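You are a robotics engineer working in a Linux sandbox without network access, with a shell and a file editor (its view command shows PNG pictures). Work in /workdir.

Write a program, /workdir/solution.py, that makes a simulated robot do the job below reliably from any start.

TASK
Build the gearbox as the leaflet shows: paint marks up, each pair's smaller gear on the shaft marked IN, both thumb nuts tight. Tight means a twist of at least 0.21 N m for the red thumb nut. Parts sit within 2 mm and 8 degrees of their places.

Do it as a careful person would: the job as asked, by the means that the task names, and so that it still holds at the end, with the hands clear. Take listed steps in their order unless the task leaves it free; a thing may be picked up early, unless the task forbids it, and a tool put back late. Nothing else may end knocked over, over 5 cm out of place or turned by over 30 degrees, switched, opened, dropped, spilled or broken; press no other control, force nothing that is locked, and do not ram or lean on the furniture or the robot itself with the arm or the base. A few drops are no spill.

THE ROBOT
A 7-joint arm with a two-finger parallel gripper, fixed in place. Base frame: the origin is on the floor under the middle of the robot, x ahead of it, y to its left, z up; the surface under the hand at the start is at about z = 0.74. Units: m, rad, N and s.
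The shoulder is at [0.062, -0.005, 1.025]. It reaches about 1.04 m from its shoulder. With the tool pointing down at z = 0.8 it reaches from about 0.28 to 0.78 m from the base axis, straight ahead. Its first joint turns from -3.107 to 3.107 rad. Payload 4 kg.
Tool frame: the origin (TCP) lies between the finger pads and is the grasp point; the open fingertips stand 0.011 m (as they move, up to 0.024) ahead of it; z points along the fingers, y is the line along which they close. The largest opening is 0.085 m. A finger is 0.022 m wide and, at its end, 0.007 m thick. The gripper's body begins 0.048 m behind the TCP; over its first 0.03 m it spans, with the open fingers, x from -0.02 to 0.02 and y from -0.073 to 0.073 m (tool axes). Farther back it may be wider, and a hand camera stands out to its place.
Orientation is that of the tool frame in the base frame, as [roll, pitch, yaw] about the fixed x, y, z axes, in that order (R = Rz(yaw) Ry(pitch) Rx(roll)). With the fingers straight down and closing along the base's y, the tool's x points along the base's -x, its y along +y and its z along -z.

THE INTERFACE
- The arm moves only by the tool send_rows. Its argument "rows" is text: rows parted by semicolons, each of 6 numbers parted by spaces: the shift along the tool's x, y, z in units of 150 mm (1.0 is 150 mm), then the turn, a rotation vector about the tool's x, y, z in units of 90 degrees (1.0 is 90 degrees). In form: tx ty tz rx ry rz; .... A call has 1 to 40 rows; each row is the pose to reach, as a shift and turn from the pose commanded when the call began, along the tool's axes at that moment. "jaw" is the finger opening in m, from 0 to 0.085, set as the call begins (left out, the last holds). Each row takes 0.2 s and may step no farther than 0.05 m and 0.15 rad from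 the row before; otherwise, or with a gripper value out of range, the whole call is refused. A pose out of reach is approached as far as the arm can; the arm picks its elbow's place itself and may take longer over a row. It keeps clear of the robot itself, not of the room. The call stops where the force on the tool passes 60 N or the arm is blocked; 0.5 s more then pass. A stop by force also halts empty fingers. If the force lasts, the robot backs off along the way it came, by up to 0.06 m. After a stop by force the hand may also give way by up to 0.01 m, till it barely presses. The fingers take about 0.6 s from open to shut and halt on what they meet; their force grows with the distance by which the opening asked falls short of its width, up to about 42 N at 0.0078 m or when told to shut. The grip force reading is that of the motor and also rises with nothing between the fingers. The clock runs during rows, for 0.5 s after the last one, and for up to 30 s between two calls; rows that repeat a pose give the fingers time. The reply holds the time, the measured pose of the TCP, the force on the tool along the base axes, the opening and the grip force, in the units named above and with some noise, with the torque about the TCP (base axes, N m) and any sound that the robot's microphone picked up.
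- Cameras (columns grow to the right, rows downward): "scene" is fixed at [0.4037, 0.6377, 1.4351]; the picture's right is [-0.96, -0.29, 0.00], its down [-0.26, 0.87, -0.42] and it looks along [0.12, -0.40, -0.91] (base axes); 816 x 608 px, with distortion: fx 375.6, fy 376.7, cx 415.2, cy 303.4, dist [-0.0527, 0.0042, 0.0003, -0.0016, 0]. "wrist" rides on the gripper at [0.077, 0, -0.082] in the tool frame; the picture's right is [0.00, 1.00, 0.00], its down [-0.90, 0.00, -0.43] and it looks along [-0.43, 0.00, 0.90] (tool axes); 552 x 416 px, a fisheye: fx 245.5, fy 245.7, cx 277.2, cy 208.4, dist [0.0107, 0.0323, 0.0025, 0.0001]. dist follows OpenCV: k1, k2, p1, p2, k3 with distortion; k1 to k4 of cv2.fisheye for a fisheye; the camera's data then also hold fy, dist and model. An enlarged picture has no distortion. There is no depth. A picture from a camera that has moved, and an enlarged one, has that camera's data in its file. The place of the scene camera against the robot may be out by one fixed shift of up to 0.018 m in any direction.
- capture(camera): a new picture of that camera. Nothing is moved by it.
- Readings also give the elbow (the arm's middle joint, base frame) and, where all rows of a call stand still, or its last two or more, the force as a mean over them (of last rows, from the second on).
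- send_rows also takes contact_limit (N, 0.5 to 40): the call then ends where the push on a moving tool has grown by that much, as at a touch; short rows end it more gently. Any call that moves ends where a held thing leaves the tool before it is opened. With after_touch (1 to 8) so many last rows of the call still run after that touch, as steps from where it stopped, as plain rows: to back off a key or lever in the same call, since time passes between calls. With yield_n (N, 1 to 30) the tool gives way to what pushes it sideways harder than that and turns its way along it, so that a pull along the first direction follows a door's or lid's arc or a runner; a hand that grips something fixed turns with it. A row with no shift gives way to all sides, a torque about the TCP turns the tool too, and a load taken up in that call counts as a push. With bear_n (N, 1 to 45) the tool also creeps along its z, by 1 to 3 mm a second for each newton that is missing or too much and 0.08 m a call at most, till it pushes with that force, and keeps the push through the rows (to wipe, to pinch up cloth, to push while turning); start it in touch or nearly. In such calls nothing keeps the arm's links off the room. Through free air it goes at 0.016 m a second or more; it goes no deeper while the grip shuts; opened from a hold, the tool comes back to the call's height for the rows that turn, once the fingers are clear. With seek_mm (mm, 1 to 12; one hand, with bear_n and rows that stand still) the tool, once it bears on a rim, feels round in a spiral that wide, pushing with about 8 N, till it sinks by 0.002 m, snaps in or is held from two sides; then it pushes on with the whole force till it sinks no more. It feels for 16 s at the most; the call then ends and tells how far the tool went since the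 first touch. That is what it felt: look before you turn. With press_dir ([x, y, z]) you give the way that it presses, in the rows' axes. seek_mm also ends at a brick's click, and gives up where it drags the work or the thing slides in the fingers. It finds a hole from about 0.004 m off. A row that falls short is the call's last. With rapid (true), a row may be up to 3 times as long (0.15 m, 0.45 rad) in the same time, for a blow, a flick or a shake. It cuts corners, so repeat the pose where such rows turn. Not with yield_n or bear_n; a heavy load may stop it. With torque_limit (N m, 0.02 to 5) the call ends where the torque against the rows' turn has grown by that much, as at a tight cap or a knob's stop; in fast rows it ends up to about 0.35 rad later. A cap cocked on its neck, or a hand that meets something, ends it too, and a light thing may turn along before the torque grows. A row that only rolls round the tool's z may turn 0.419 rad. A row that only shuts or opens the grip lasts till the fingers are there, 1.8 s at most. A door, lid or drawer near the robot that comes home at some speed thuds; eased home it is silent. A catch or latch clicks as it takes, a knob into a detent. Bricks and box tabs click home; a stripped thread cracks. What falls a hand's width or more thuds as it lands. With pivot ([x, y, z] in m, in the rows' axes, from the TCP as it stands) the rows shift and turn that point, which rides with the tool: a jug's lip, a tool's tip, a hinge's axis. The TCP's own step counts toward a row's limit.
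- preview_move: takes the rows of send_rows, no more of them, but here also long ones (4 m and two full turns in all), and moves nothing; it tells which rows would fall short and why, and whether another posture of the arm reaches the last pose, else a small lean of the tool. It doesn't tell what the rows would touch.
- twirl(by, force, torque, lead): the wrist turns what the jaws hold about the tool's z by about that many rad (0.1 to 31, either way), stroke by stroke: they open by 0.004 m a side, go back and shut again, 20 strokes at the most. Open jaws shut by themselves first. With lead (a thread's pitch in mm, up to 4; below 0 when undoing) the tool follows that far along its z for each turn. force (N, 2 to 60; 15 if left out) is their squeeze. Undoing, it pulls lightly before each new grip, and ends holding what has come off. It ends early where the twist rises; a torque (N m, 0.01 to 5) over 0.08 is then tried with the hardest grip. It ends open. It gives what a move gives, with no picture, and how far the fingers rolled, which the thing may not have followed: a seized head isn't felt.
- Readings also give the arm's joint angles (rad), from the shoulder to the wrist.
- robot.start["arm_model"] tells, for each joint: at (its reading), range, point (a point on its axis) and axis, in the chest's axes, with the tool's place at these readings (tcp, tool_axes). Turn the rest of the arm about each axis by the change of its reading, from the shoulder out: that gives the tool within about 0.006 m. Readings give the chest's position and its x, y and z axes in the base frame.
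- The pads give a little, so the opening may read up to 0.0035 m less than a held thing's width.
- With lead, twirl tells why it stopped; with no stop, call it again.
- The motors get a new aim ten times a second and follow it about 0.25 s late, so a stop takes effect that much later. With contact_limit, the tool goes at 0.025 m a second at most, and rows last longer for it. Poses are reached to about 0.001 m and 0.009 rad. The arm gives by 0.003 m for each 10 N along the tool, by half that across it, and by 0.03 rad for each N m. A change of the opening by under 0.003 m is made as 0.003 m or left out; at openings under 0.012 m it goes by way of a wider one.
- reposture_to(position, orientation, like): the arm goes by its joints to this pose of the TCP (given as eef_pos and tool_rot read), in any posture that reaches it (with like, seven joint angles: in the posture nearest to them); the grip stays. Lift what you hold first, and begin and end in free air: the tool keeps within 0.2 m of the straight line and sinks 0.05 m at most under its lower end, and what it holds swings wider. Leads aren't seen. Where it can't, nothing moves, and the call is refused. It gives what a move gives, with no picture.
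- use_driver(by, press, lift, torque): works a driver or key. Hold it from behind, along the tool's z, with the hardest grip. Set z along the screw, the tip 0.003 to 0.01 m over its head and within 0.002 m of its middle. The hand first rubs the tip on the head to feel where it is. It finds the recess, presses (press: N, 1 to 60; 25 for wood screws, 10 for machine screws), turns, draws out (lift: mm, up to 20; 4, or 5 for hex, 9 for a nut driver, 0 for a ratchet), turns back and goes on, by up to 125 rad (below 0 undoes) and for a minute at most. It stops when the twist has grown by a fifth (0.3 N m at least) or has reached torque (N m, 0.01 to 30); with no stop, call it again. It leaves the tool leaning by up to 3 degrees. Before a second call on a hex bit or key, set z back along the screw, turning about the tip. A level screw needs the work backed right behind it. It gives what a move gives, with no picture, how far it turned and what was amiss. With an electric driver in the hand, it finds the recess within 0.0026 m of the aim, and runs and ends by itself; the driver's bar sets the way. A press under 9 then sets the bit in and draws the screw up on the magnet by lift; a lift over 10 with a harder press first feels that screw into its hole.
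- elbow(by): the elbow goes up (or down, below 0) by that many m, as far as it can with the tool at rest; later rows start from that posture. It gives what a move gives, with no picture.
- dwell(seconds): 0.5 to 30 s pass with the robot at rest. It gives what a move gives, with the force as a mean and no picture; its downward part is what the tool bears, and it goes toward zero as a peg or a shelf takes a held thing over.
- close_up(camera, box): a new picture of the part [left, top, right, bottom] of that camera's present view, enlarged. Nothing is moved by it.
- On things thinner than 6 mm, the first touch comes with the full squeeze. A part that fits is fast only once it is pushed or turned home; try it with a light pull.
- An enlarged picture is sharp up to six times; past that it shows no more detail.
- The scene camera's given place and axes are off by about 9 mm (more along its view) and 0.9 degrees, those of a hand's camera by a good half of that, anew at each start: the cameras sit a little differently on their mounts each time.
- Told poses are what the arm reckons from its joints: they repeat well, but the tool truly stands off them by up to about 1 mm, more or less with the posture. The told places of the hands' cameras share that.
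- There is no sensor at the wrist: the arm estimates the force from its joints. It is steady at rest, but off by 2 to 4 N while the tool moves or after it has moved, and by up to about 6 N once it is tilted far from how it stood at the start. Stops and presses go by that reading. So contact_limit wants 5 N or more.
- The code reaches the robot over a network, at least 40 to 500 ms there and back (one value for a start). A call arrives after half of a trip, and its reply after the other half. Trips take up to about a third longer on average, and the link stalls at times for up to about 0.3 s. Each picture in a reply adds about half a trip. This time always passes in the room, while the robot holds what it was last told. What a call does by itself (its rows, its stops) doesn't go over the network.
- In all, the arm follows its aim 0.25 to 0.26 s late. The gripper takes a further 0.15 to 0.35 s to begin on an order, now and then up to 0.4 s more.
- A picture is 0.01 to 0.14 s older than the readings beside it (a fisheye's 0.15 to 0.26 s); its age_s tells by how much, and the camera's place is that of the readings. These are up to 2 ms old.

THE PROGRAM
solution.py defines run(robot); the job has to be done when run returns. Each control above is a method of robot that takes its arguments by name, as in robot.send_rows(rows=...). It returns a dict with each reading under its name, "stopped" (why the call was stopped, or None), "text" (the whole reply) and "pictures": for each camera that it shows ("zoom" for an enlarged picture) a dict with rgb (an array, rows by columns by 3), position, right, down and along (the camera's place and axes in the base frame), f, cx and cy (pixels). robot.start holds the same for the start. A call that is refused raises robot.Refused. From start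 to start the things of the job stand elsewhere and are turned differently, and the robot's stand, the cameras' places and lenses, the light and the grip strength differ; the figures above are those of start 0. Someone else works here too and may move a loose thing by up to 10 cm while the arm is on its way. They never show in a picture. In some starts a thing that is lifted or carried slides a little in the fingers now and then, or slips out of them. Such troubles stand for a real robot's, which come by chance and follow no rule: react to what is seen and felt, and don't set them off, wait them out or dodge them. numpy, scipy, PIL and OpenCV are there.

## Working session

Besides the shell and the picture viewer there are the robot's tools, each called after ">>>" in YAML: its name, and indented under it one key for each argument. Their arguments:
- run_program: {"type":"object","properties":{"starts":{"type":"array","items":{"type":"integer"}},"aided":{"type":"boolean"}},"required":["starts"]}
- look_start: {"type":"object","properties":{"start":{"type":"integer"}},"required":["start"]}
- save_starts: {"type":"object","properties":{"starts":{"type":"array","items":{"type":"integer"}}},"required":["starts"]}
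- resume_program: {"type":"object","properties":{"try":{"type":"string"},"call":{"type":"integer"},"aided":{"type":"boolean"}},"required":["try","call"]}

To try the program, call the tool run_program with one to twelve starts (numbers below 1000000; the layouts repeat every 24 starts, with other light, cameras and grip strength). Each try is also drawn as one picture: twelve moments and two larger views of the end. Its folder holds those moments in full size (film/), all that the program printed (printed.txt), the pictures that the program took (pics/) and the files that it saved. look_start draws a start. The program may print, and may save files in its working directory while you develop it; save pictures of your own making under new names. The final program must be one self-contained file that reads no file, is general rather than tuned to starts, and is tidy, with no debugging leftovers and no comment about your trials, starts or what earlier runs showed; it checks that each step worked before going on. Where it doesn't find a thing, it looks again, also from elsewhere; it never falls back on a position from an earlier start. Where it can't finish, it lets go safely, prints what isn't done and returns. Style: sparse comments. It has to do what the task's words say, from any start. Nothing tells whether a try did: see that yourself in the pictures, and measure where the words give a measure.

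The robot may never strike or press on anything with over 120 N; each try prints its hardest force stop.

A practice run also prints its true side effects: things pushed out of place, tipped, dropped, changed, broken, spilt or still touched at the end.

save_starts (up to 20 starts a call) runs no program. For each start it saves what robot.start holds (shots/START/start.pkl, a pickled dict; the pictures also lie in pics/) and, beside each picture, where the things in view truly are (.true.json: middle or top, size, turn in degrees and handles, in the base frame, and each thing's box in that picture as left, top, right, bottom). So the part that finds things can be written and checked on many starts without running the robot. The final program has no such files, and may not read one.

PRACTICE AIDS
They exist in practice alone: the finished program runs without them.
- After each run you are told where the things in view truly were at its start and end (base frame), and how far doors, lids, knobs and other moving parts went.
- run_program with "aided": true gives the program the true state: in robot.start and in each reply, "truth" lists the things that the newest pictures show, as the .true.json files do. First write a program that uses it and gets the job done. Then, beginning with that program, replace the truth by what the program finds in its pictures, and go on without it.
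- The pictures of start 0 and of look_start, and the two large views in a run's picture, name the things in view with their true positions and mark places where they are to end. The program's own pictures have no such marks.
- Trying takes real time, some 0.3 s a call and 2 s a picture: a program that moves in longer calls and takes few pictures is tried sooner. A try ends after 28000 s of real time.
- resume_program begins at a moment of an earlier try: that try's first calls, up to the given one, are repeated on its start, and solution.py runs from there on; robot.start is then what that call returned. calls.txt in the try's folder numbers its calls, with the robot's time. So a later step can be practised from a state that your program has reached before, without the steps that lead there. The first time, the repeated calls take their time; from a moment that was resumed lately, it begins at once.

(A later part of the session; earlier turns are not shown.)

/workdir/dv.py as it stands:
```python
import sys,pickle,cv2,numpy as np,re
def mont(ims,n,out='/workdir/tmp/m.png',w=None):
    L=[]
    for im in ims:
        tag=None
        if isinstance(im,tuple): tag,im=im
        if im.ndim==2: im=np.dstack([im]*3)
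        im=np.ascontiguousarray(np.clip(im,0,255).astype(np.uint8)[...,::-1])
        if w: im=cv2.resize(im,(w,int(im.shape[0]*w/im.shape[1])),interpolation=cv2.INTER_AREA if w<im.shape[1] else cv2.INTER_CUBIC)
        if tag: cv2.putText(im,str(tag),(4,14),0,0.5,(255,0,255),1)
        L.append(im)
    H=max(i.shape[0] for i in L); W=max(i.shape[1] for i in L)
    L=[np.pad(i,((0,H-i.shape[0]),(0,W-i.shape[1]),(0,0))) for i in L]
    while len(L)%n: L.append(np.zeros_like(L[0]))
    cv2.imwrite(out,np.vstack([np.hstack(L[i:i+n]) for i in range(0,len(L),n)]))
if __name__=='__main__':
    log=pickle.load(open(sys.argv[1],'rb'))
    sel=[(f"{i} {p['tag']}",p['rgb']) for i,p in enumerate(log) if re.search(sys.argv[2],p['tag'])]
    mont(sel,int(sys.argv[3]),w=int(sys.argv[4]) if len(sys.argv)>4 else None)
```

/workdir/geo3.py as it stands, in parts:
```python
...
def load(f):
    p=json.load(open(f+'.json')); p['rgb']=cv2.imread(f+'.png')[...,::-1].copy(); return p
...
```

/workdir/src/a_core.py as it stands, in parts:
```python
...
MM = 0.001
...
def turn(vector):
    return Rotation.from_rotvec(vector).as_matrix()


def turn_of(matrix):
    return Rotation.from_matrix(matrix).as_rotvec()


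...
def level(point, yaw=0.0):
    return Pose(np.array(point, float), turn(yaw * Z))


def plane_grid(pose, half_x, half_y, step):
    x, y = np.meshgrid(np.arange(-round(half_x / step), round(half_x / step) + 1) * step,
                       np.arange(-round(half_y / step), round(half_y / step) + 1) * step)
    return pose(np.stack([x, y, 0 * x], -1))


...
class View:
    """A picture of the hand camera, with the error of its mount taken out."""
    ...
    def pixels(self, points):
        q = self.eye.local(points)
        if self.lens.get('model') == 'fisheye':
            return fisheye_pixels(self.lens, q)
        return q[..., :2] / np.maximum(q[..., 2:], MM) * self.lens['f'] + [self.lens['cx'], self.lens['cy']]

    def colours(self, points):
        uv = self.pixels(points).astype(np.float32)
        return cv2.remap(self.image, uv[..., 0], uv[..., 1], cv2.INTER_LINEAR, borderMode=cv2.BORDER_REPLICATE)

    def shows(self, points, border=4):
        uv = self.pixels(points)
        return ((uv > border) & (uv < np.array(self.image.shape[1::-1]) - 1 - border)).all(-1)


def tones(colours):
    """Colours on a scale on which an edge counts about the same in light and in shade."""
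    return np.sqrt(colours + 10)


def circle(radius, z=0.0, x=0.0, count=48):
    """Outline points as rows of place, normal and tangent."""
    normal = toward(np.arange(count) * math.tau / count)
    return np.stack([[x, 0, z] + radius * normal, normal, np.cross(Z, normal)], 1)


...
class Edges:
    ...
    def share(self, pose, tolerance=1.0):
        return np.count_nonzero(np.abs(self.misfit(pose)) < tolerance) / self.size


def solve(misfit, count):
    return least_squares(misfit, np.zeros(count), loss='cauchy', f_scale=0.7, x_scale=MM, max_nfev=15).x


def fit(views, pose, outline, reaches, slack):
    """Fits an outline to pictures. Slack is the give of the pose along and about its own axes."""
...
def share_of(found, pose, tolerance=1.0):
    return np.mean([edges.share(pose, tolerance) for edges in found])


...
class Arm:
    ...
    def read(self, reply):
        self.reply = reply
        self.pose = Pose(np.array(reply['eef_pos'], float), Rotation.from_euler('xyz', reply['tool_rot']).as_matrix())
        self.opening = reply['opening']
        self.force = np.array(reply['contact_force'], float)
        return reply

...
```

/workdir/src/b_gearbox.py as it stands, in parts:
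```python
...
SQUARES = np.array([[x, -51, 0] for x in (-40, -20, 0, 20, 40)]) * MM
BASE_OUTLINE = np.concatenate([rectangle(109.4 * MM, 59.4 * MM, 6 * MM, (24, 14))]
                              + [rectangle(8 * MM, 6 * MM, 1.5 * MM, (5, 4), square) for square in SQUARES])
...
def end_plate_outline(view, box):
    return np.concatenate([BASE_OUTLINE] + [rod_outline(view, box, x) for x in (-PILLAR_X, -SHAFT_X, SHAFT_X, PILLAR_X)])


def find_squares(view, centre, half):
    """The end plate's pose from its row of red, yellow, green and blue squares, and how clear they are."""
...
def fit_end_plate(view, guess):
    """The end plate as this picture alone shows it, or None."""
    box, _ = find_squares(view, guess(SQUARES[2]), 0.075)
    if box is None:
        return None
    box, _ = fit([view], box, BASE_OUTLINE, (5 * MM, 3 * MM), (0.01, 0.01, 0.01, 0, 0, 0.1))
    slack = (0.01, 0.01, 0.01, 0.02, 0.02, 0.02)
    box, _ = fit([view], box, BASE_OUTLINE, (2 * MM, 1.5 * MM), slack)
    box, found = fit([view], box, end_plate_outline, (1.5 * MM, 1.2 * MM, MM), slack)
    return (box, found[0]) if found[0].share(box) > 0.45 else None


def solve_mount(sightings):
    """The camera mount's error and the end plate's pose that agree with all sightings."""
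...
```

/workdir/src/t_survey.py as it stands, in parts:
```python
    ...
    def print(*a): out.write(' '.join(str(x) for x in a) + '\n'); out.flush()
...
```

View /workdir/tmp/m.png

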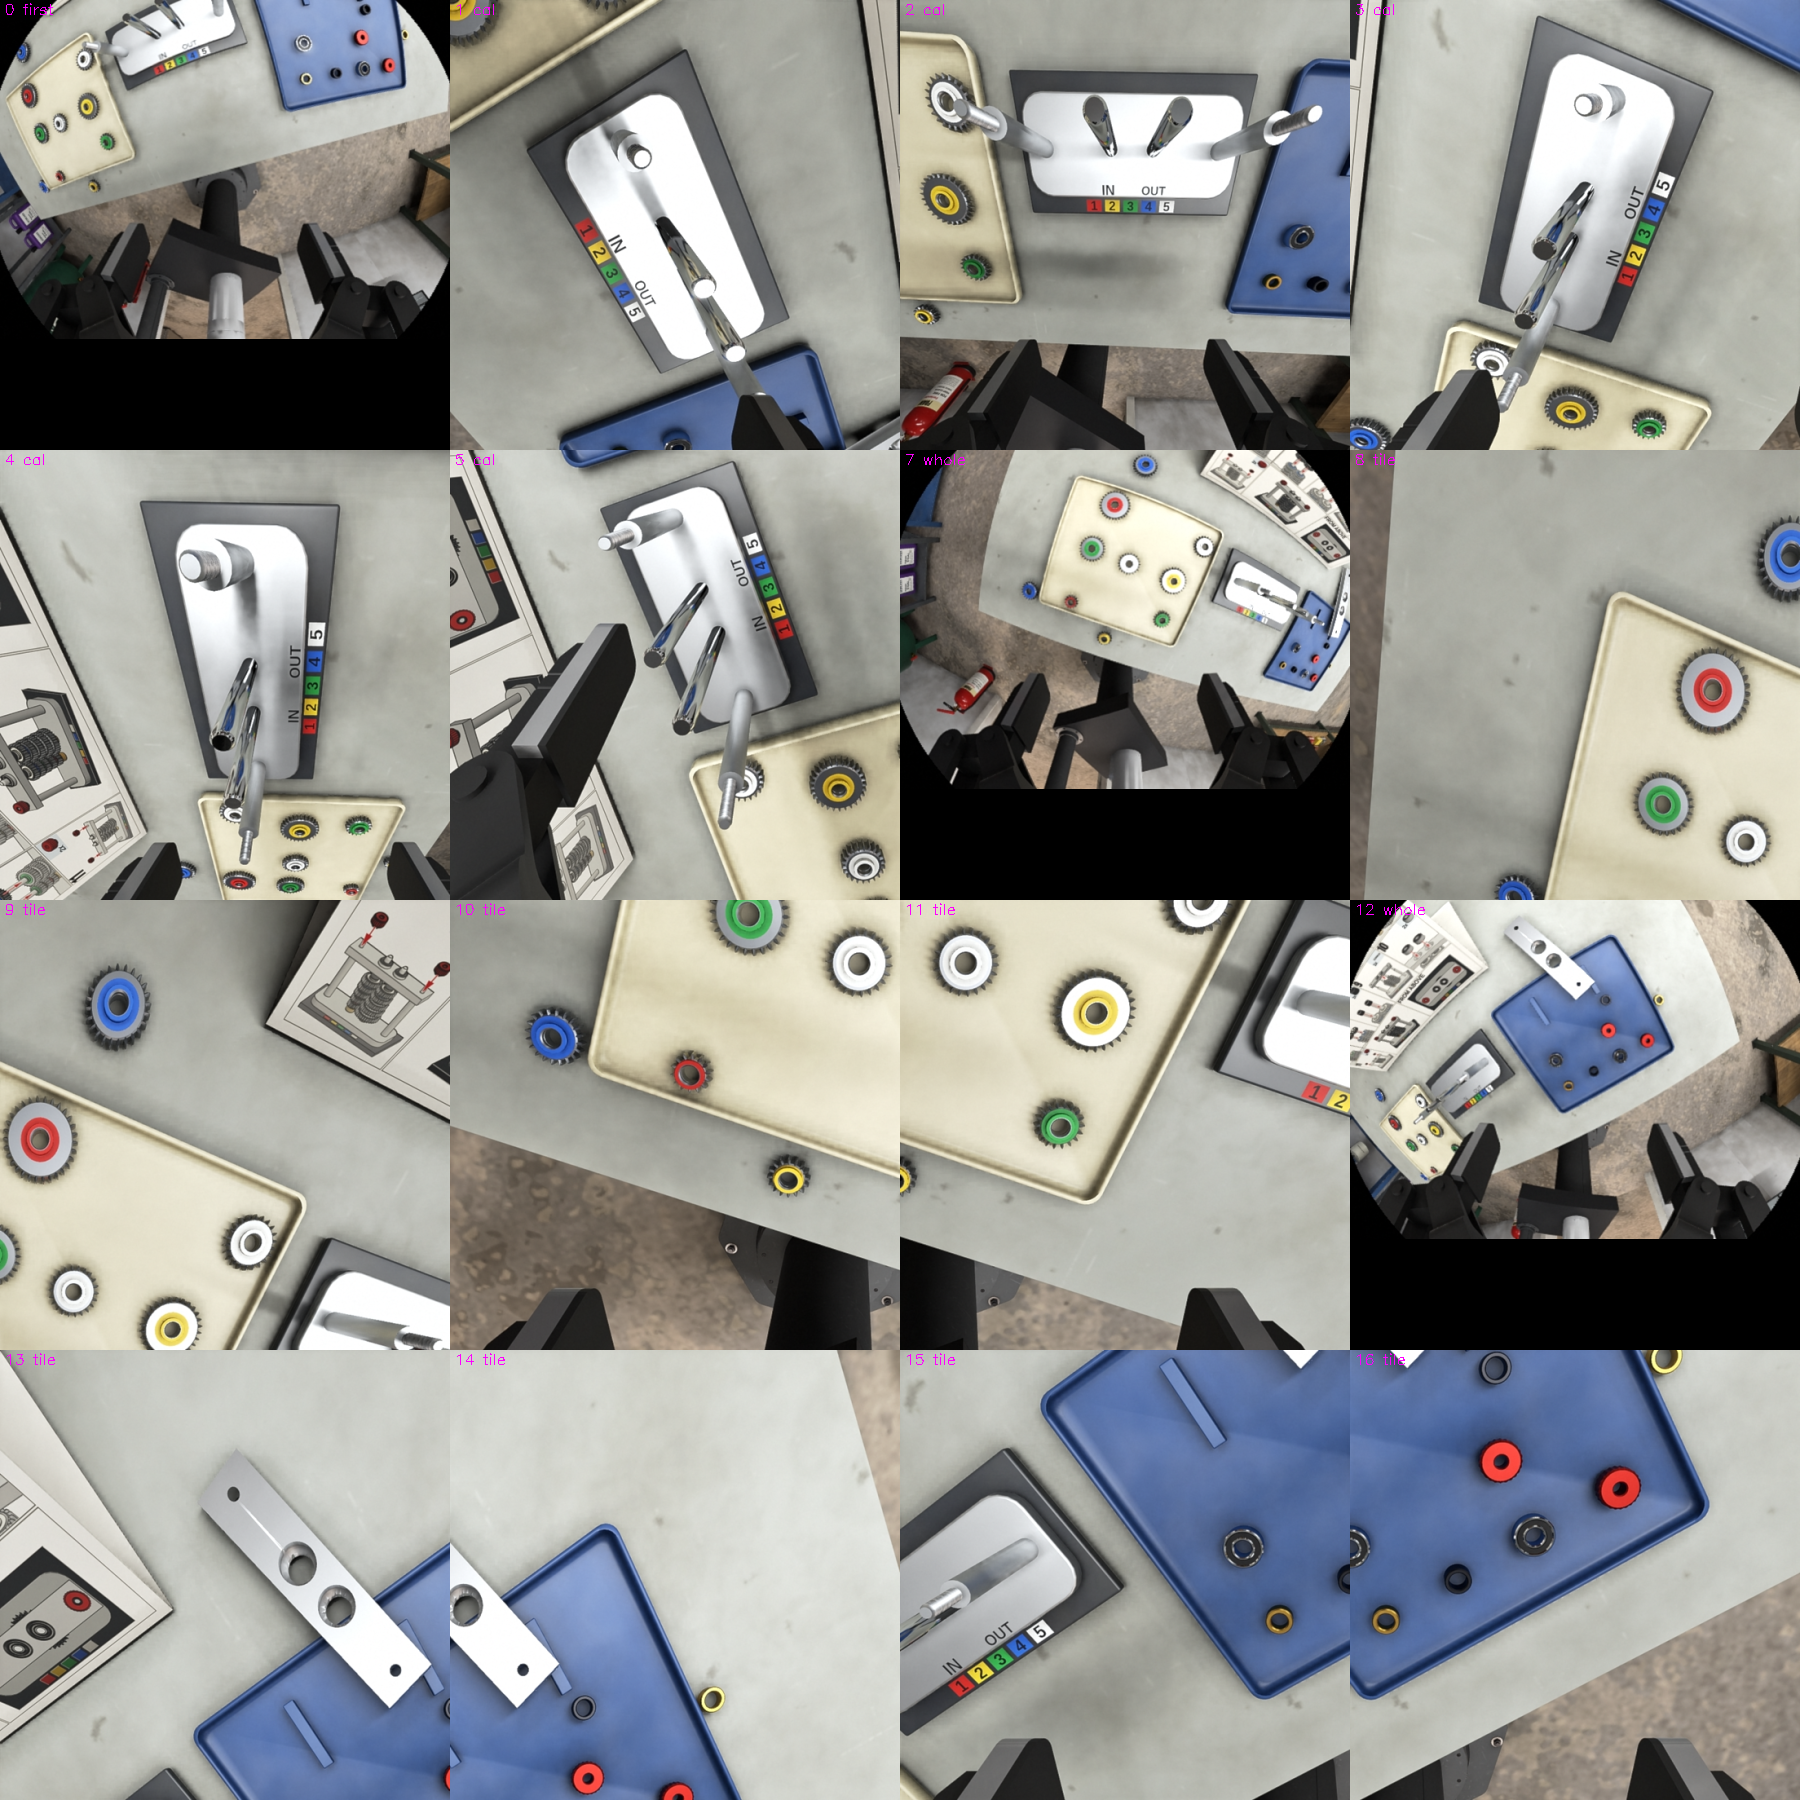

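```bash
cd /workdir; cat > dev.py <<'E'
import glob,pickle,sys,json,os
for f in sorted(glob.glob('/workdir/src/[a-m]_*.py')): exec(compile(open(f).read(),f,'exec'))
from dv import mont
np.set_printoptions(precision=4,suppress=True,linewidth=160)
def dots(view,P,im=None,col=(255,0,0),r=0):
    im=view.image.astype(np.uint8).copy() if im is None else im
    for u,v in view.pixels(np.atleast_2d(P)):
        if 0<=u<im.shape[1]-1 and 0<=v<im.shape[0]-1: cv2.circle(im,(int(round(u)),int(round(v))),r,col,-1)
    return im
def loadpic(f):
    f=f[:-4] if f.endswith('.png') else f
    p=json.load(open(f+'.json')); p['rgb']=cv2.imread(f+'.png')[...,::-1].copy(); return p
E
cat > d1.py <<'E'
from dev import *
log=pickle.load(open('runs/008_start17/log.pkl','rb'))
box0=level([0.552,0.3766,0.752],math.radians(-42)); ims=[]
for p in log[1:6]:
    v=View(p,np.zeros(6))
    box,sc=find_squares(v,box0(SQUARES[2]),0.075); print(box.p,box.yaw,sc)
    im=dots(v,box(BASE_OUTLINE[:,0]),col=(0,0,255),r=1)
    box,f=fit([v], box, BASE_OUTLINE, (5 * MM, 3 * MM), (0.01, 0.01, 0.01, 0, 0, 0.1)); print(' ',box.p,box.yaw,share_of(f,box))
    slack = (0.01, 0.01, 0.01, 0.02, 0.02, 0.02)
    box,f=fit([v], box, BASE_OUTLINE, (2 * MM, 1.5 * MM), slack); print(' ',box.p,turn_of(box.R),share_of(f,box))
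    im=dots(v,box(end_plate_outline(v,box)[:,0]),im,r=1)
    ims.append(im)
mont(ims,3)
E
python3 d1.py
```

```text
[0.557  0.3636 0.752 ] -0.7330382858376183 0.70132196
  [0.5554 0.3692 0.7683] -0.7474464547160742 0.6325301204819277
  [0.5554 0.369  0.7683] [ 0.0088 -0.0034 -0.7468] 0.7409638554216867
[0.5533 0.3704 0.752 ] -0.7679448708775054 0.6843478
  [0.5512 0.3711 0.749 ] -0.7397356947416626 0.3313253012048193
  [0.5506 0.3711 0.7499] [-0.0136 -0.0207 -0.7446] 0.5180722891566265
[0.5493 0.3754 0.752 ] -0.7679448708775054 0.67671764
  [0.5467 0.3771 0.7539] -0.7462378007805144 0.28313253012048195
  [0.5467 0.3771 0.7537] [ 0.0051  0.0106 -0.7487] 0.463855421686747
[0.552  0.3746 0.752 ] -0.7330382858376183 0.66118175
  [0.5513 0.3738 0.7531] -0.7458268304727915 0.3433734939759036
  [0.5515 0.3741 0.7541] [-0.0129 -0.0016 -0.746 ] 0.4759036144578313
[0.5513 0.3814 0.752 ] -0.7679448708775054 0.63602006
  [0.549  0.3829 0.7552] -0.7402470591728507 0.46987951807228917
  [0.5487 0.3828 0.7558] [-0.0118 -0.0021 -0.7398] 0.4879518072289157
```

View /workdir/tmp/m.png

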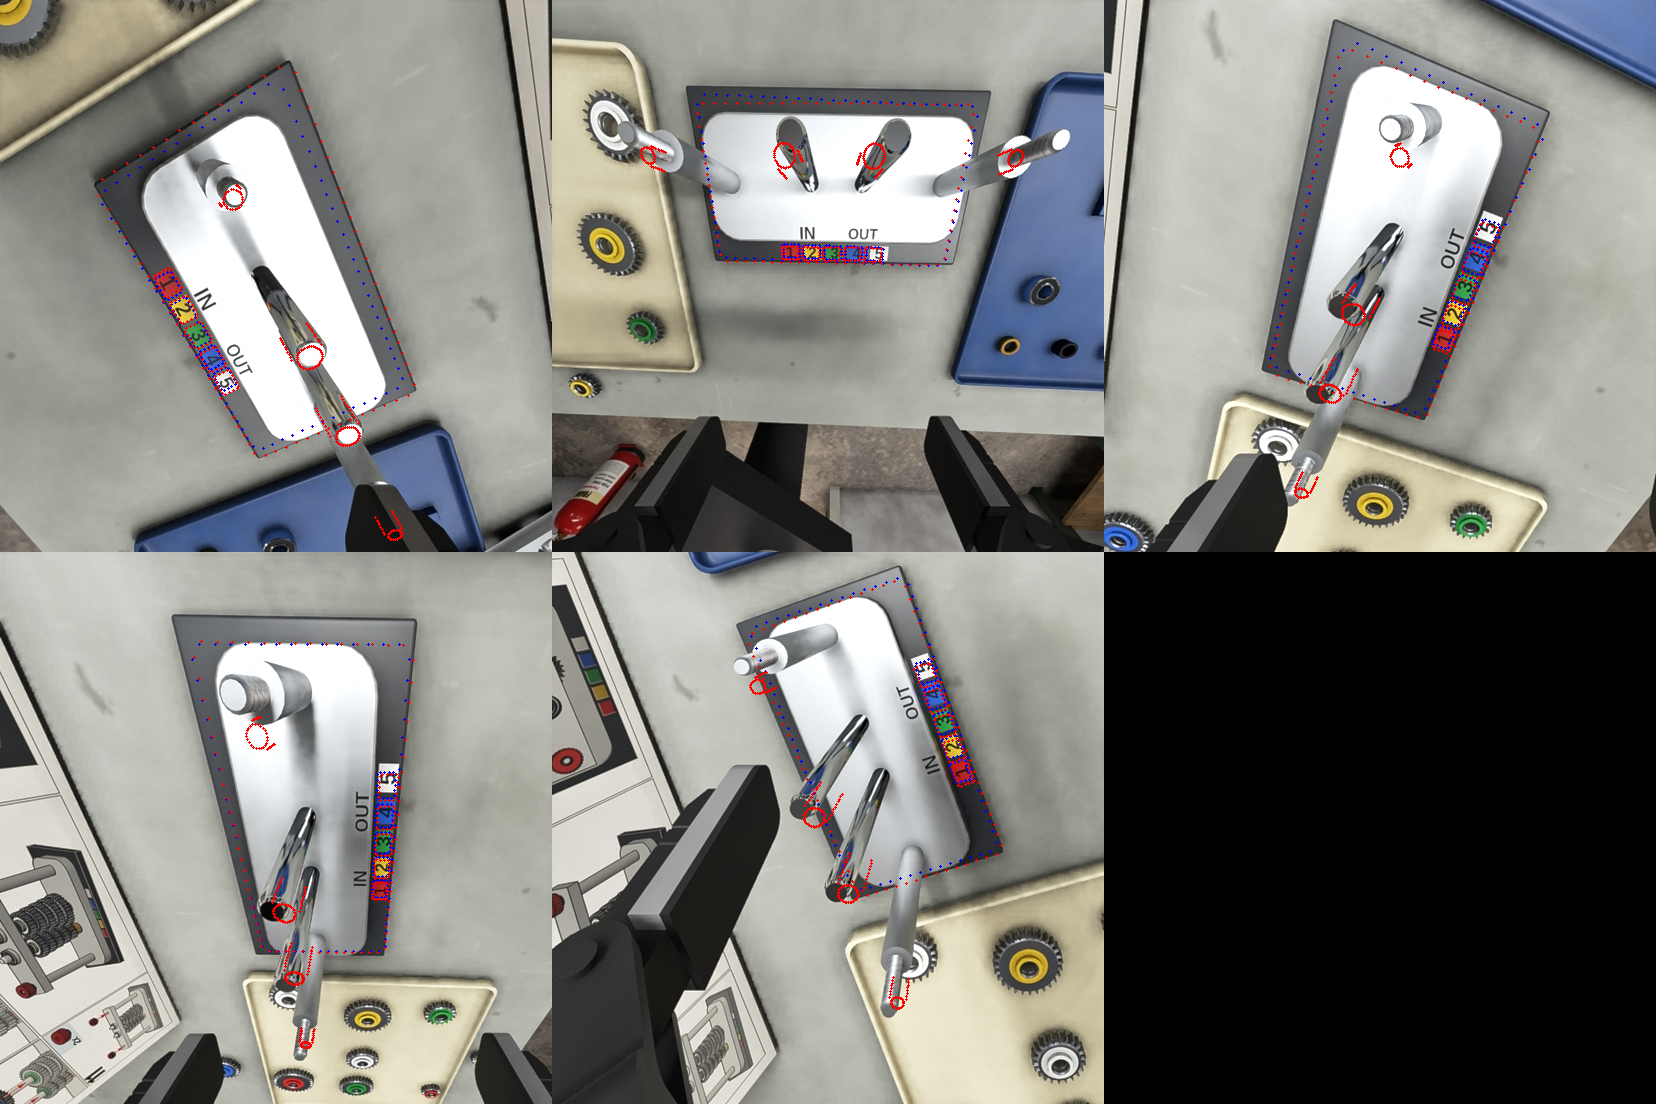

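```bash
cd /workdir; python3 - <<'E'
s=open('src/a_core.py').read()
s=s.replace('''def solve(misfit, count):''','''def contrast(view, places, normals, gap):
    """Mean edge strength of outlines; places and normals have the shape (outlines, points, 3)."""
    step = tones(view.colours(places + gap * normals)) - tones(view.colours(places - gap * normals))
    return (np.tanh(np.linalg.norm(step, axis=-1) / 2) * view.shows(places)).mean(-1)


def clearest(views, poses, outline, gap):
    """The pose, out of those given, in which the outline lies best on edges, and its contrast."""
    axes = np.array([pose.R.T for pose in poses])
    places = np.array([pose.p for pose in poses])[:, None] + outline[:, 0] @ axes
    scores = np.mean([contrast(view, places, outline[:, 1] @ axes, gap) for view in views], axis=0)
    return poses[scores.argmax()], scores.max()


def slid(view, point, z):
    """The point moved along its line of sight to the height z."""
    return view.eye.p + (point - view.eye.p) * (z - view.eye.p[2]) / (point[2] - view.eye.p[2])


def solve(misfit, count):''')
open('src/a_core.py','w').write(s)
s=open('src/b_gearbox.py').read()
s=s.replace('''    box, _ = fit([view], box, BASE_OUTLINE, (5 * MM, 3 * MM), (0.01, 0.01, 0.01, 0, 0, 0.1))
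''','''    shifts = plane_grid(level(0 * Z), 3 * MM, 3 * MM, 1.5 * MM).reshape(-1, 3)
    poses = [level(slid(view, box(SQUARES[2]) + shift, box.p[2] + rise) - turn(yaw * Z) @ SQUARES[2], yaw)
             for rise in np.arange(-30, 31, 2.5) * MM for shift in shifts
             for yaw in box.yaw + np.radians(np.arange(-4, 5))]
    box, _ = clearest([view], poses, BASE_OUTLINE[::2], MM)
''').replace("(2 * MM, 1.5 * MM), slack)","(2.5 * MM, 2 * MM, 1.5 * MM), slack)")
open('src/b_gearbox.py','w').write(s)
E
cat > d1.py <<'E'
from dev import *
import time
log=pickle.load(open('runs/008_start17/log.pkl','rb'))
box0=level([0.552,0.3766,0.752],math.radians(-42)); ims=[]; S=[]
for p in log[1:6]:
    v=View(p,np.zeros(6)); t=time.time()
    s=fit_end_plate(v,box0); S.append(s); print(s[0].p,turn_of(s[0].R),s[1].share(s[0]),time.time()-t)
m,box,e=solve_mount(S); print(m,box.p,turn_of(box.R),e)
for s in S:
    v=s[1].view; print(s[1].share(box)); ims.append(dots(v,box(end_plate_outline(v,box)[:,0]),r=1))
for k in range(5):
    m,box,e=solve_mount(S[:k]+S[k+1:]); print(m,box.p,turn_of(box.R),e)
mont(ims[:3],3)
E
python3 d1.py
```

```text
[0.5551 0.3693 0.7687] [-0.0018 -0.0038 -0.747 ] 0.7793296089385475 0.38758206367492676
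[0.5543 0.371  0.7675] [-0.0074  0.0011 -0.7466] 0.7905027932960894 0.32312440872192383
[0.5554 0.372  0.768 ] [-0.0049  0.0048 -0.7474] 0.8687150837988827 0.33598852157592773
[0.559  0.3696 0.7676] [-0.0019  0.0057 -0.7461] 0.8519553072625698 0.31810641288757324
[0.5541 0.3757 0.7672] [-0.0038  0.0078 -0.7487] 0.8687150837988827 0.3459770679473877
[ 0.0023 -0.0063  0.0135  0.004  -0.0042  0.0013] [0.5559 0.3704 0.7529] [-0.0016  0.0013 -0.75  ] 0.3795392120197575
0.7681564245810056
0.7905027932960894
0.8603351955307262
0.8491620111731844
0.840782122905028
[ 0.0021 -0.0062  0.0135  0.004  -0.0037  0.0018] [0.5559 0.3705 0.7528] [-0.0024  0.0013 -0.7504] 0.344075893083759
[ 0.0024 -0.0066  0.0136  0.0035 -0.0044  0.0014] [0.556  0.3704 0.7527] [-0.0013  0.0014 -0.7504] 0.3399355153706997
[ 0.0023 -0.0063  0.0135  0.0042 -0.0045  0.0014] [0.5559 0.3704 0.7529] [-0.0016  0.0015 -0.75  ] 0.3928541125794082
[ 0.0024 -0.0064  0.0137  0.004  -0.0047  0.0023] [0.556  0.3703 0.7527] [-0.0017  0.0013 -0.7511] 0.36586260881812765
[ 0.0022 -0.0062  0.0137  0.0048 -0.0035 -0.    ] [0.5559 0.3705 0.7528] [-0.0011  0.0007 -0.7485] 0.3607856267854074
```

View /workdir/tmp/m.png

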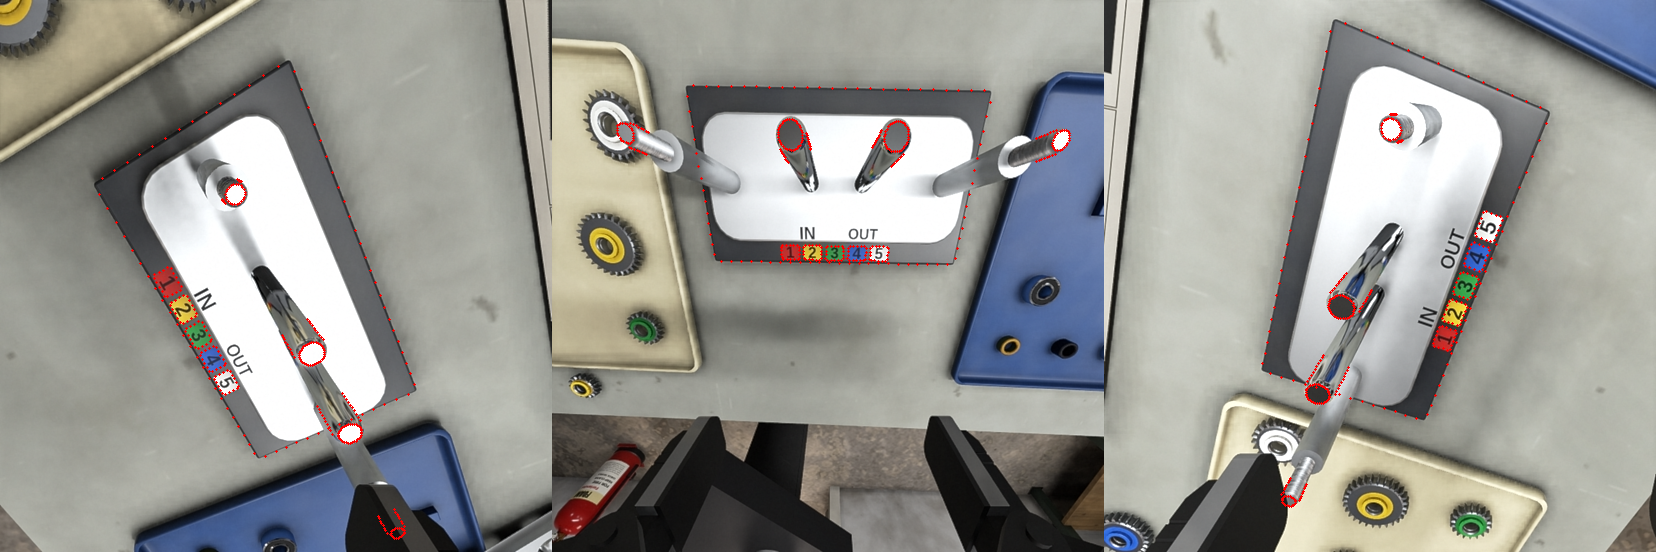

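```bash
cd /workdir && ls -la && cat src/a_core.py
```

```text
total 104
drwxr-xr-x  8 agent agent  4096 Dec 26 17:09 .
drwxr-xr-x 22 root  root   4096 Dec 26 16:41 ..
-rw-r--r--  1 agent agent   588 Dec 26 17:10 d1.py
-rw-r--r--  1 agent agent   631 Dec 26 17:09 dev.py
-rw-r--r--  1 agent agent  1032 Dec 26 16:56 dv.py
-rw-r--r--  1 agent agent  1903 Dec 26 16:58 e1.py
-rw-r--r--  1 agent agent   811 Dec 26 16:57 geo0.py
-rw-r--r--  1 agent agent  2059 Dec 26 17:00 geo1.py
-rw-r--r--  1 agent agent  3238 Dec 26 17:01 geo2.py
-rw-r--r--  1 agent agent  1400 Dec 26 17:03 geo3.py
-rw-r--r--  1 agent agent  2569 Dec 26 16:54 lib0.py
-rwxr-xr-x  1 agent agent    41 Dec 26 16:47 mk.sh
-rw-r--r--  1 agent agent   576 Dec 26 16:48 mont.py
drwxr-xr-x  2 agent agent  4096 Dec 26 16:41 pics
drwxr-xr-x 10 agent agent  4096 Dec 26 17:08 runs
drwxr-xr-x 26 agent agent  4096 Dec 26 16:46 shots
-rw-r--r--  1 agent agent 18577 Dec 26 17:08 solution.py
drwxr-xr-x  2 agent agent  4096 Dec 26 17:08 src
drwxr-xr-x  3 agent agent  4096 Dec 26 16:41 start0
drwxr-xr-x  2 agent agent  4096 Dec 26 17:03 tmp
-rw-r--r--  1 agent agent  2996 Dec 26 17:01 vis0.py
"""Builds the gearbox: bushes, five gear pairs, spacers, bearing plate, bearings, thumb nuts."""
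import math
from dataclasses import dataclass

import cv2
import numpy as np
from scipy.ndimage import maximum_filter
from scipy.optimize import least_squares
from scipy.spatial.transform import Rotation

MM = 0.001
X, Y, Z = np.eye(3)
TABLE = 0.74
SHOULDER = np.array([0.06, 0.0, 1.025])
WRIST_TO_TCP = 0.31
ARM_SPAN = 0.715
CAMERA_AT = np.array([0.077, 0.0, -0.0821])
CAMERA_AXES = np.array([[0, -0.9028, -0.43], [1, 0, 0], [0, -0.43, 0.9028]])


class Trouble(Exception):
    """A step that could not be done."""


# ---------------------------------------------------------------- geometry

def turn(vector):
    return Rotation.from_rotvec(vector).as_matrix()


def turn_of(matrix):
    return Rotation.from_matrix(matrix).as_rotvec()


def wrap(angle):
    return (angle + math.pi) % math.tau - math.pi


def toward(angle):
    return np.stack([np.cos(angle), np.sin(angle), np.zeros_like(angle)], -1)


def at_height(point, z):
    return np.array([point[0], point[1], z])


def apart(a, b):
    return math.hypot(a[0] - b[0], a[1] - b[1])


def azimuth(point):
    return math.atan2(point[1] - SHOULDER[1], point[0] - SHOULDER[0])


def pointing_down(heading):
    """Tool axes with the fingers down and the camera's side toward the heading."""
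    return turn(heading * Z) @ np.diag([1.0, -1.0, -1.0])


def tip_length(opening):
    """How far the fingertips stand ahead of the TCP."""
    return np.interp(opening, [0.02, 0.04, 0.06, 0.085], [0.0242, 0.0225, 0.0187, 0.011])


def stretch(point, axes):
    return np.linalg.norm(point - WRIST_TO_TCP * axes[:, 2] - SHOULDER)


def within_reach(point, axes):
    """The axes, leant outward as far as the arm needs to reach the point."""
    hinge = np.cross(toward(azimuth(point)), Z)
    for angle in np.arange(0, 1.2, 0.01):
        leant = turn(angle * hinge) @ axes
        if stretch(point, leant) <= ARM_SPAN:
            break
    return leant


@dataclass
class Pose:
    p: np.ndarray
    R: np.ndarray

    def __call__(self, local):
        return self.p + np.asarray(local) @ self.R.T

    def __matmul__(self, other):
        return Pose(self(other.p), self.R @ other.R)

    def local(self, point):
        return (point - self.p) @ self.R

    def inverse(self):
        return Pose(-self.p @ self.R, self.R.T)

    def nudged(self, change):
        return Pose(self(change[:3]), self.R @ turn(change[3:6]))

    @property
    def yaw(self):
        return math.atan2(self.R[1, 0], self.R[0, 0])

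    @property
    def tilt(self):
        return math.acos(min(1.0, abs(self.R[2, 2])))


def level(point, yaw=0.0):
    return Pose(np.array(point, float), turn(yaw * Z))


def plane_grid(pose, half_x, half_y, step):
    x, y = np.meshgrid(np.arange(-round(half_x / step), round(half_x / step) + 1) * step,
                       np.arange(-round(half_y / step), round(half_y / step) + 1) * step)
    return pose(np.stack([x, y, 0 * x], -1))


# ---------------------------------------------------------------- pictures

def fisheye_pixels(lens, q):
    r = np.hypot(q[..., 0], q[..., 1])
    angle = np.arctan2(r, q[..., 2])
    scale = angle * np.polyval([*lens['dist'][::-1], 1], angle * angle) / np.maximum(r, 1e-12)
    return np.stack([lens['cx'] + lens['f'] * scale * q[..., 0], lens['cy'] + lens['fy'] * scale * q[..., 1]], -1)


class View:
    """A picture of the hand camera, with the error of its mount taken out."""

    def __init__(self, picture, mount):
        self.lens = picture
        self.image = np.asarray(picture['rgb'], np.float32)
        axes = np.array([picture['right'], picture['down'], picture['along']]).T
        self.told = Pose(np.array(picture['position'], float), turn(turn_of(axes)))
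        self.tool = self.told @ Pose(CAMERA_AT, turn(turn_of(CAMERA_AXES))).inverse()
        self.eye = self.told.nudged(mount)

    def pixels(self, points):
        q = self.eye.local(points)
        if self.lens.get('model') == 'fisheye':
            return fisheye_pixels(self.lens, q)
        return q[..., :2] / np.maximum(q[..., 2:], MM) * self.lens['f'] + [self.lens['cx'], self.lens['cy']]

    def colours(self, points):
        uv = self.pixels(points).astype(np.float32)
        return cv2.remap(self.image, uv[..., 0], uv[..., 1], cv2.INTER_LINEAR, borderMode=cv2.BORDER_REPLICATE)

    def shows(self, points, border=4):
        uv = self.pixels(points)
        return ((uv > border) & (uv < np.array(self.image.shape[1::-1]) - 1 - border)).all(-1)


def tones(colours):
    """Colours on a scale on which an edge counts about the same in light and in shade."""
    return np.sqrt(colours + 10)


def circle(radius, z=0.0, x=0.0, count=48):
    """Outline points as rows of place, normal and tangent."""
    normal = toward(np.arange(count) * math.tau / count)
    return np.stack([[x, 0, z] + radius * normal, normal, np.cross(Z, normal)], 1)


def segment(a, b, normal, count):
    along = np.subtract(b, a) / math.dist(a, b)
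    return np.stack([np.linspace(a, b, count), np.tile(normal, (count, 1)), np.tile(along, (count, 1))], 1)


def rectangle(half_x, half_y, corner, counts, centre=(0, 0, 0)):
    sides = []
    for s in (-1, 1):
        sides.append(segment(centre + s * half_y * Y - (half_x - corner) * X,
                             centre + s * half_y * Y + (half_x - corner) * X, s * Y, counts[0]))
        sides.append(segment(centre + s * half_x * X - (half_y - corner) * Y,
                             centre + s * half_x * X + (half_y - corner) * Y, s * X, counts[1]))
    return np.concatenate(sides)


def flanks(x, radius, low, high, eye, count):
    """The two side lines of an upright rod as seen from the eye."""
    bearing = math.atan2(eye[1], eye[0] - x)
    spread = math.acos(min(1.0, radius / math.hypot(eye[0] - x, eye[1])))
    return np.concatenate([segment(x * X + radius * n + low * Z, x * X + radius * n + high * Z, n, count)
                           for n in toward(np.array([bearing - spread, bearing + spread]))])


class Edges:
    """The picture's edges that lie within reach of an outline."""

    def __init__(self, view, pose, outline, reach):
        steps = np.linspace(-reach, reach, 21)
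        place, normal, tangent = outline.transpose(1, 0, 2)
        across = tones(view.colours(pose(place[:, None] + normal[:, None] * steps[:, None])))
        across = cv2.GaussianBlur(across, (5, 1), 0.8)
        slope = np.linalg.norm(across[:, 2:] - across[:, :-2], axis=2)
        peak = np.clip(slope.argmax(1), 1, slope.shape[1] - 2)
        a, b, c = (slope[np.arange(len(peak)), peak + k] for k in (-1, 0, 1))
        shift = np.clip(0.5 * (a - c) / np.minimum(a - 2 * b + c, -1e-6), -1, 1)
        edge = pose(place + normal * ((peak + 1 + shift) * reach / 10 - reach)[:, None])
        good = (b >= a) & (b >= c) & (b > 0.15) & view.shows(edge)
        along = view.pixels(edge + 0.1 * MM * tangent @ pose.R.T) - view.pixels(edge)
        along /= np.maximum(np.linalg.norm(along, axis=1, keepdims=True), 1e-9)
        self.view, self.size = view, len(outline)
        self.place, self.uv = place[good], view.pixels(edge)[good]
        self.normal = along[good, ::-1] * [1, -1]

    def misfit(self, pose):
        return ((self.view.pixels(pose(self.place)) - self.uv) * self.normal).sum(1)

    def share(self, pose, tolerance=1.0):
        return np.count_nonzero(np.abs(self.misfit(pose)) < tolerance) / self.size


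def contrast(view, places, normals, gap):
    """Mean edge strength of outlines; places and normals have the shape (outlines, points, 3)."""
    step = tones(view.colours(places + gap * normals)) - tones(view.colours(places - gap * normals))
    return (np.tanh(np.linalg.norm(step, axis=-1) / 2) * view.shows(places)).mean(-1)


def clearest(views, poses, outline, gap):
    """The pose, out of those given, in which the outline lies best on edges, and its contrast."""
    axes = np.array([pose.R.T for pose in poses])
    places = np.array([pose.p for pose in poses])[:, None] + outline[:, 0] @ axes
    scores = np.mean([contrast(view, places, outline[:, 1] @ axes, gap) for view in views], axis=0)
    return poses[scores.argmax()], scores.max()


def slid(view, point, z):
    """The point moved along its line of sight to the height z."""
    return view.eye.p + (point - view.eye.p) * (z - view.eye.p[2]) / (point[2] - view.eye.p[2])


def solve(misfit, count):
    return least_squares(misfit, np.zeros(count), loss='cauchy', f_scale=0.7, x_scale=MM, max_nfev=15).x


def fit(views, pose, outline, reaches, slack):
    """Fits an outline to pictures. Slack is the give of the pose along and about its own axes."""
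    slack = np.array(slack, float)
    free = np.eye(6)[slack > 0]
    for reach in reaches:
        found = [Edges(view, pose, outline(view, pose) if callable(outline) else outline, reach) for view in views]

        def misfit(change):
            moved = pose.nudged(change @ free)
            return np.concatenate([e.misfit(moved) for e in found] + [change / slack[slack > 0]])

        pose = pose.nudged(solve(misfit, len(free)) @ free)
    return pose, found


def share_of(found, pose, tolerance=1.0):
    return np.mean([edges.share(pose, tolerance) for edges in found])


# ---------------------------------------------------------------- the arm

class Arm:
    def __init__(self, robot):
        self.robot = robot
        self.lens = robot.start['pictures']['wrist']
        self.mount = np.zeros(6)
        self.read(robot.start)
        self.aim = self.pose

    def read(self, reply):
        self.reply = reply
        self.pose = Pose(np.array(reply['eef_pos'], float), Rotation.from_euler('xyz', reply['tool_rot']).as_matrix())
        self.opening = reply['opening']
        self.force = np.array(reply['contact_force'], float)
        return reply

    def special(self, name, **options):
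        reply = self.read(getattr(self.robot, name)(**options))
        self.aim = self.pose
        return reply

    def send(self, poses, **options):
        """Runs through the poses; tells whether it got to the end."""
        for first in range(0, len(poses), 40):
            batch = poses[first:first + 40]
            rows = [np.r_[self.aim.local(q.p) / 0.15, turn_of(self.aim.R.T @ q.R) / (math.pi / 2)] for q in batch]
            text = '; '.join(' '.join(f'{value:.5f}' for value in row) for row in rows)
            self.read(self.robot.send_rows(rows=text, **options))
            error = np.r_[batch[-1].local(self.pose.p), turn_of(batch[-1].R.T @ self.pose.R)]
            if self.reply['stopped'] or np.linalg.norm(error[:3]) > 6 * MM:
                self.aim = self.pose
                return False
            # The commanded pose is not told, so its estimate is drawn toward the measured one.
            self.aim = batch[-1].nudged(0.3 * error)
        return True

    def line(self, point, axes=None, step=0.03, **options):
        start = self.aim
        spin = turn_of(start.R.T @ (start.R if axes is None else axes))
        count = max(1, math.ceil(max(math.dist(point, start.p) / step, np.linalg.norm(spin) / 0.12)))
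        return self.send([Pose(start.p + (point - start.p) * t, start.R @ turn(spin * t))
                          for t in np.arange(1, count + 1) / count], **options)

    def travel(self, point, axes, **options):
        """A straight move that turns the hand the way its last joint allows and leans where reach needs it."""
        start = self.aim
        swing, lean = zip(*(self.swing_and_lean(q) for q in (start, Pose(point, axes))))
        rough = max(math.dist(point, start.p) / 0.035, abs(swing[1] - swing[0]) / 0.13, 1)
        for count in range(math.ceil(rough), 400):
            poses = [start]
            for t in np.arange(1, count + 1) / count:
                p = start.p + (point - start.p) * t
                R = turn(lean[0] + (lean[1] - lean[0]) * t) @ pointing_down(
                    azimuth(p) + swing[0] + (swing[1] - swing[0]) * t)
                poses.append(Pose(p, R if t == 1 and stretch(p, R) < ARM_SPAN + 0.012 else within_reach(p, R)))
            if all(np.linalg.norm(turn_of(a.R.T @ b.R)) < 0.14 for a, b in zip(poses, poses[1:])):
                break
        return self.send(poses[1:], **options)

    @staticmethod
    def swing_and_lean(pose):
        hinge = np.cross(-Z, pose.R[:, 2])
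        lean = hinge * pose.tilt / max(np.linalg.norm(hinge), 1e-9)
        return wrap(Pose(pose.p, turn(-lean) @ pose.R).yaw - azimuth(pose.p)), lean

    def wait(self, rows=1, **options):
        return self.send([self.aim] * rows, **options)

    def whole_view(self):
        return View(self.robot.capture(camera='wrist')['pictures']['wrist'], self.mount)

    def zoom(self, points, margin=0.0):
        """An enlarged picture that holds the points and the margin round them."""
        eye = (self.pose @ Pose(CAMERA_AT, CAMERA_AXES)).nudged(self.mount)
        around = np.atleast_2d(points)[:, None] + margin * np.r_[eye.R.T[:2], -eye.R.T[:2]]
        uv = fisheye_pixels(self.lens, eye.local(around.reshape(-1, 3)))
        size = np.array(self.lens['rgb'].shape[1::-1])
        half = np.clip(np.ptp(uv, axis=0).max() / 2, 46, 175)
        middle = np.clip((uv.min(0) + uv.max(0)) / 2, half, size - half)
        box = [int(value) for value in (*(middle - half), *(middle + half))]
        return View(self.robot.close_up(camera='wrist', box=box)['pictures']['zoom'], self.mount)
```

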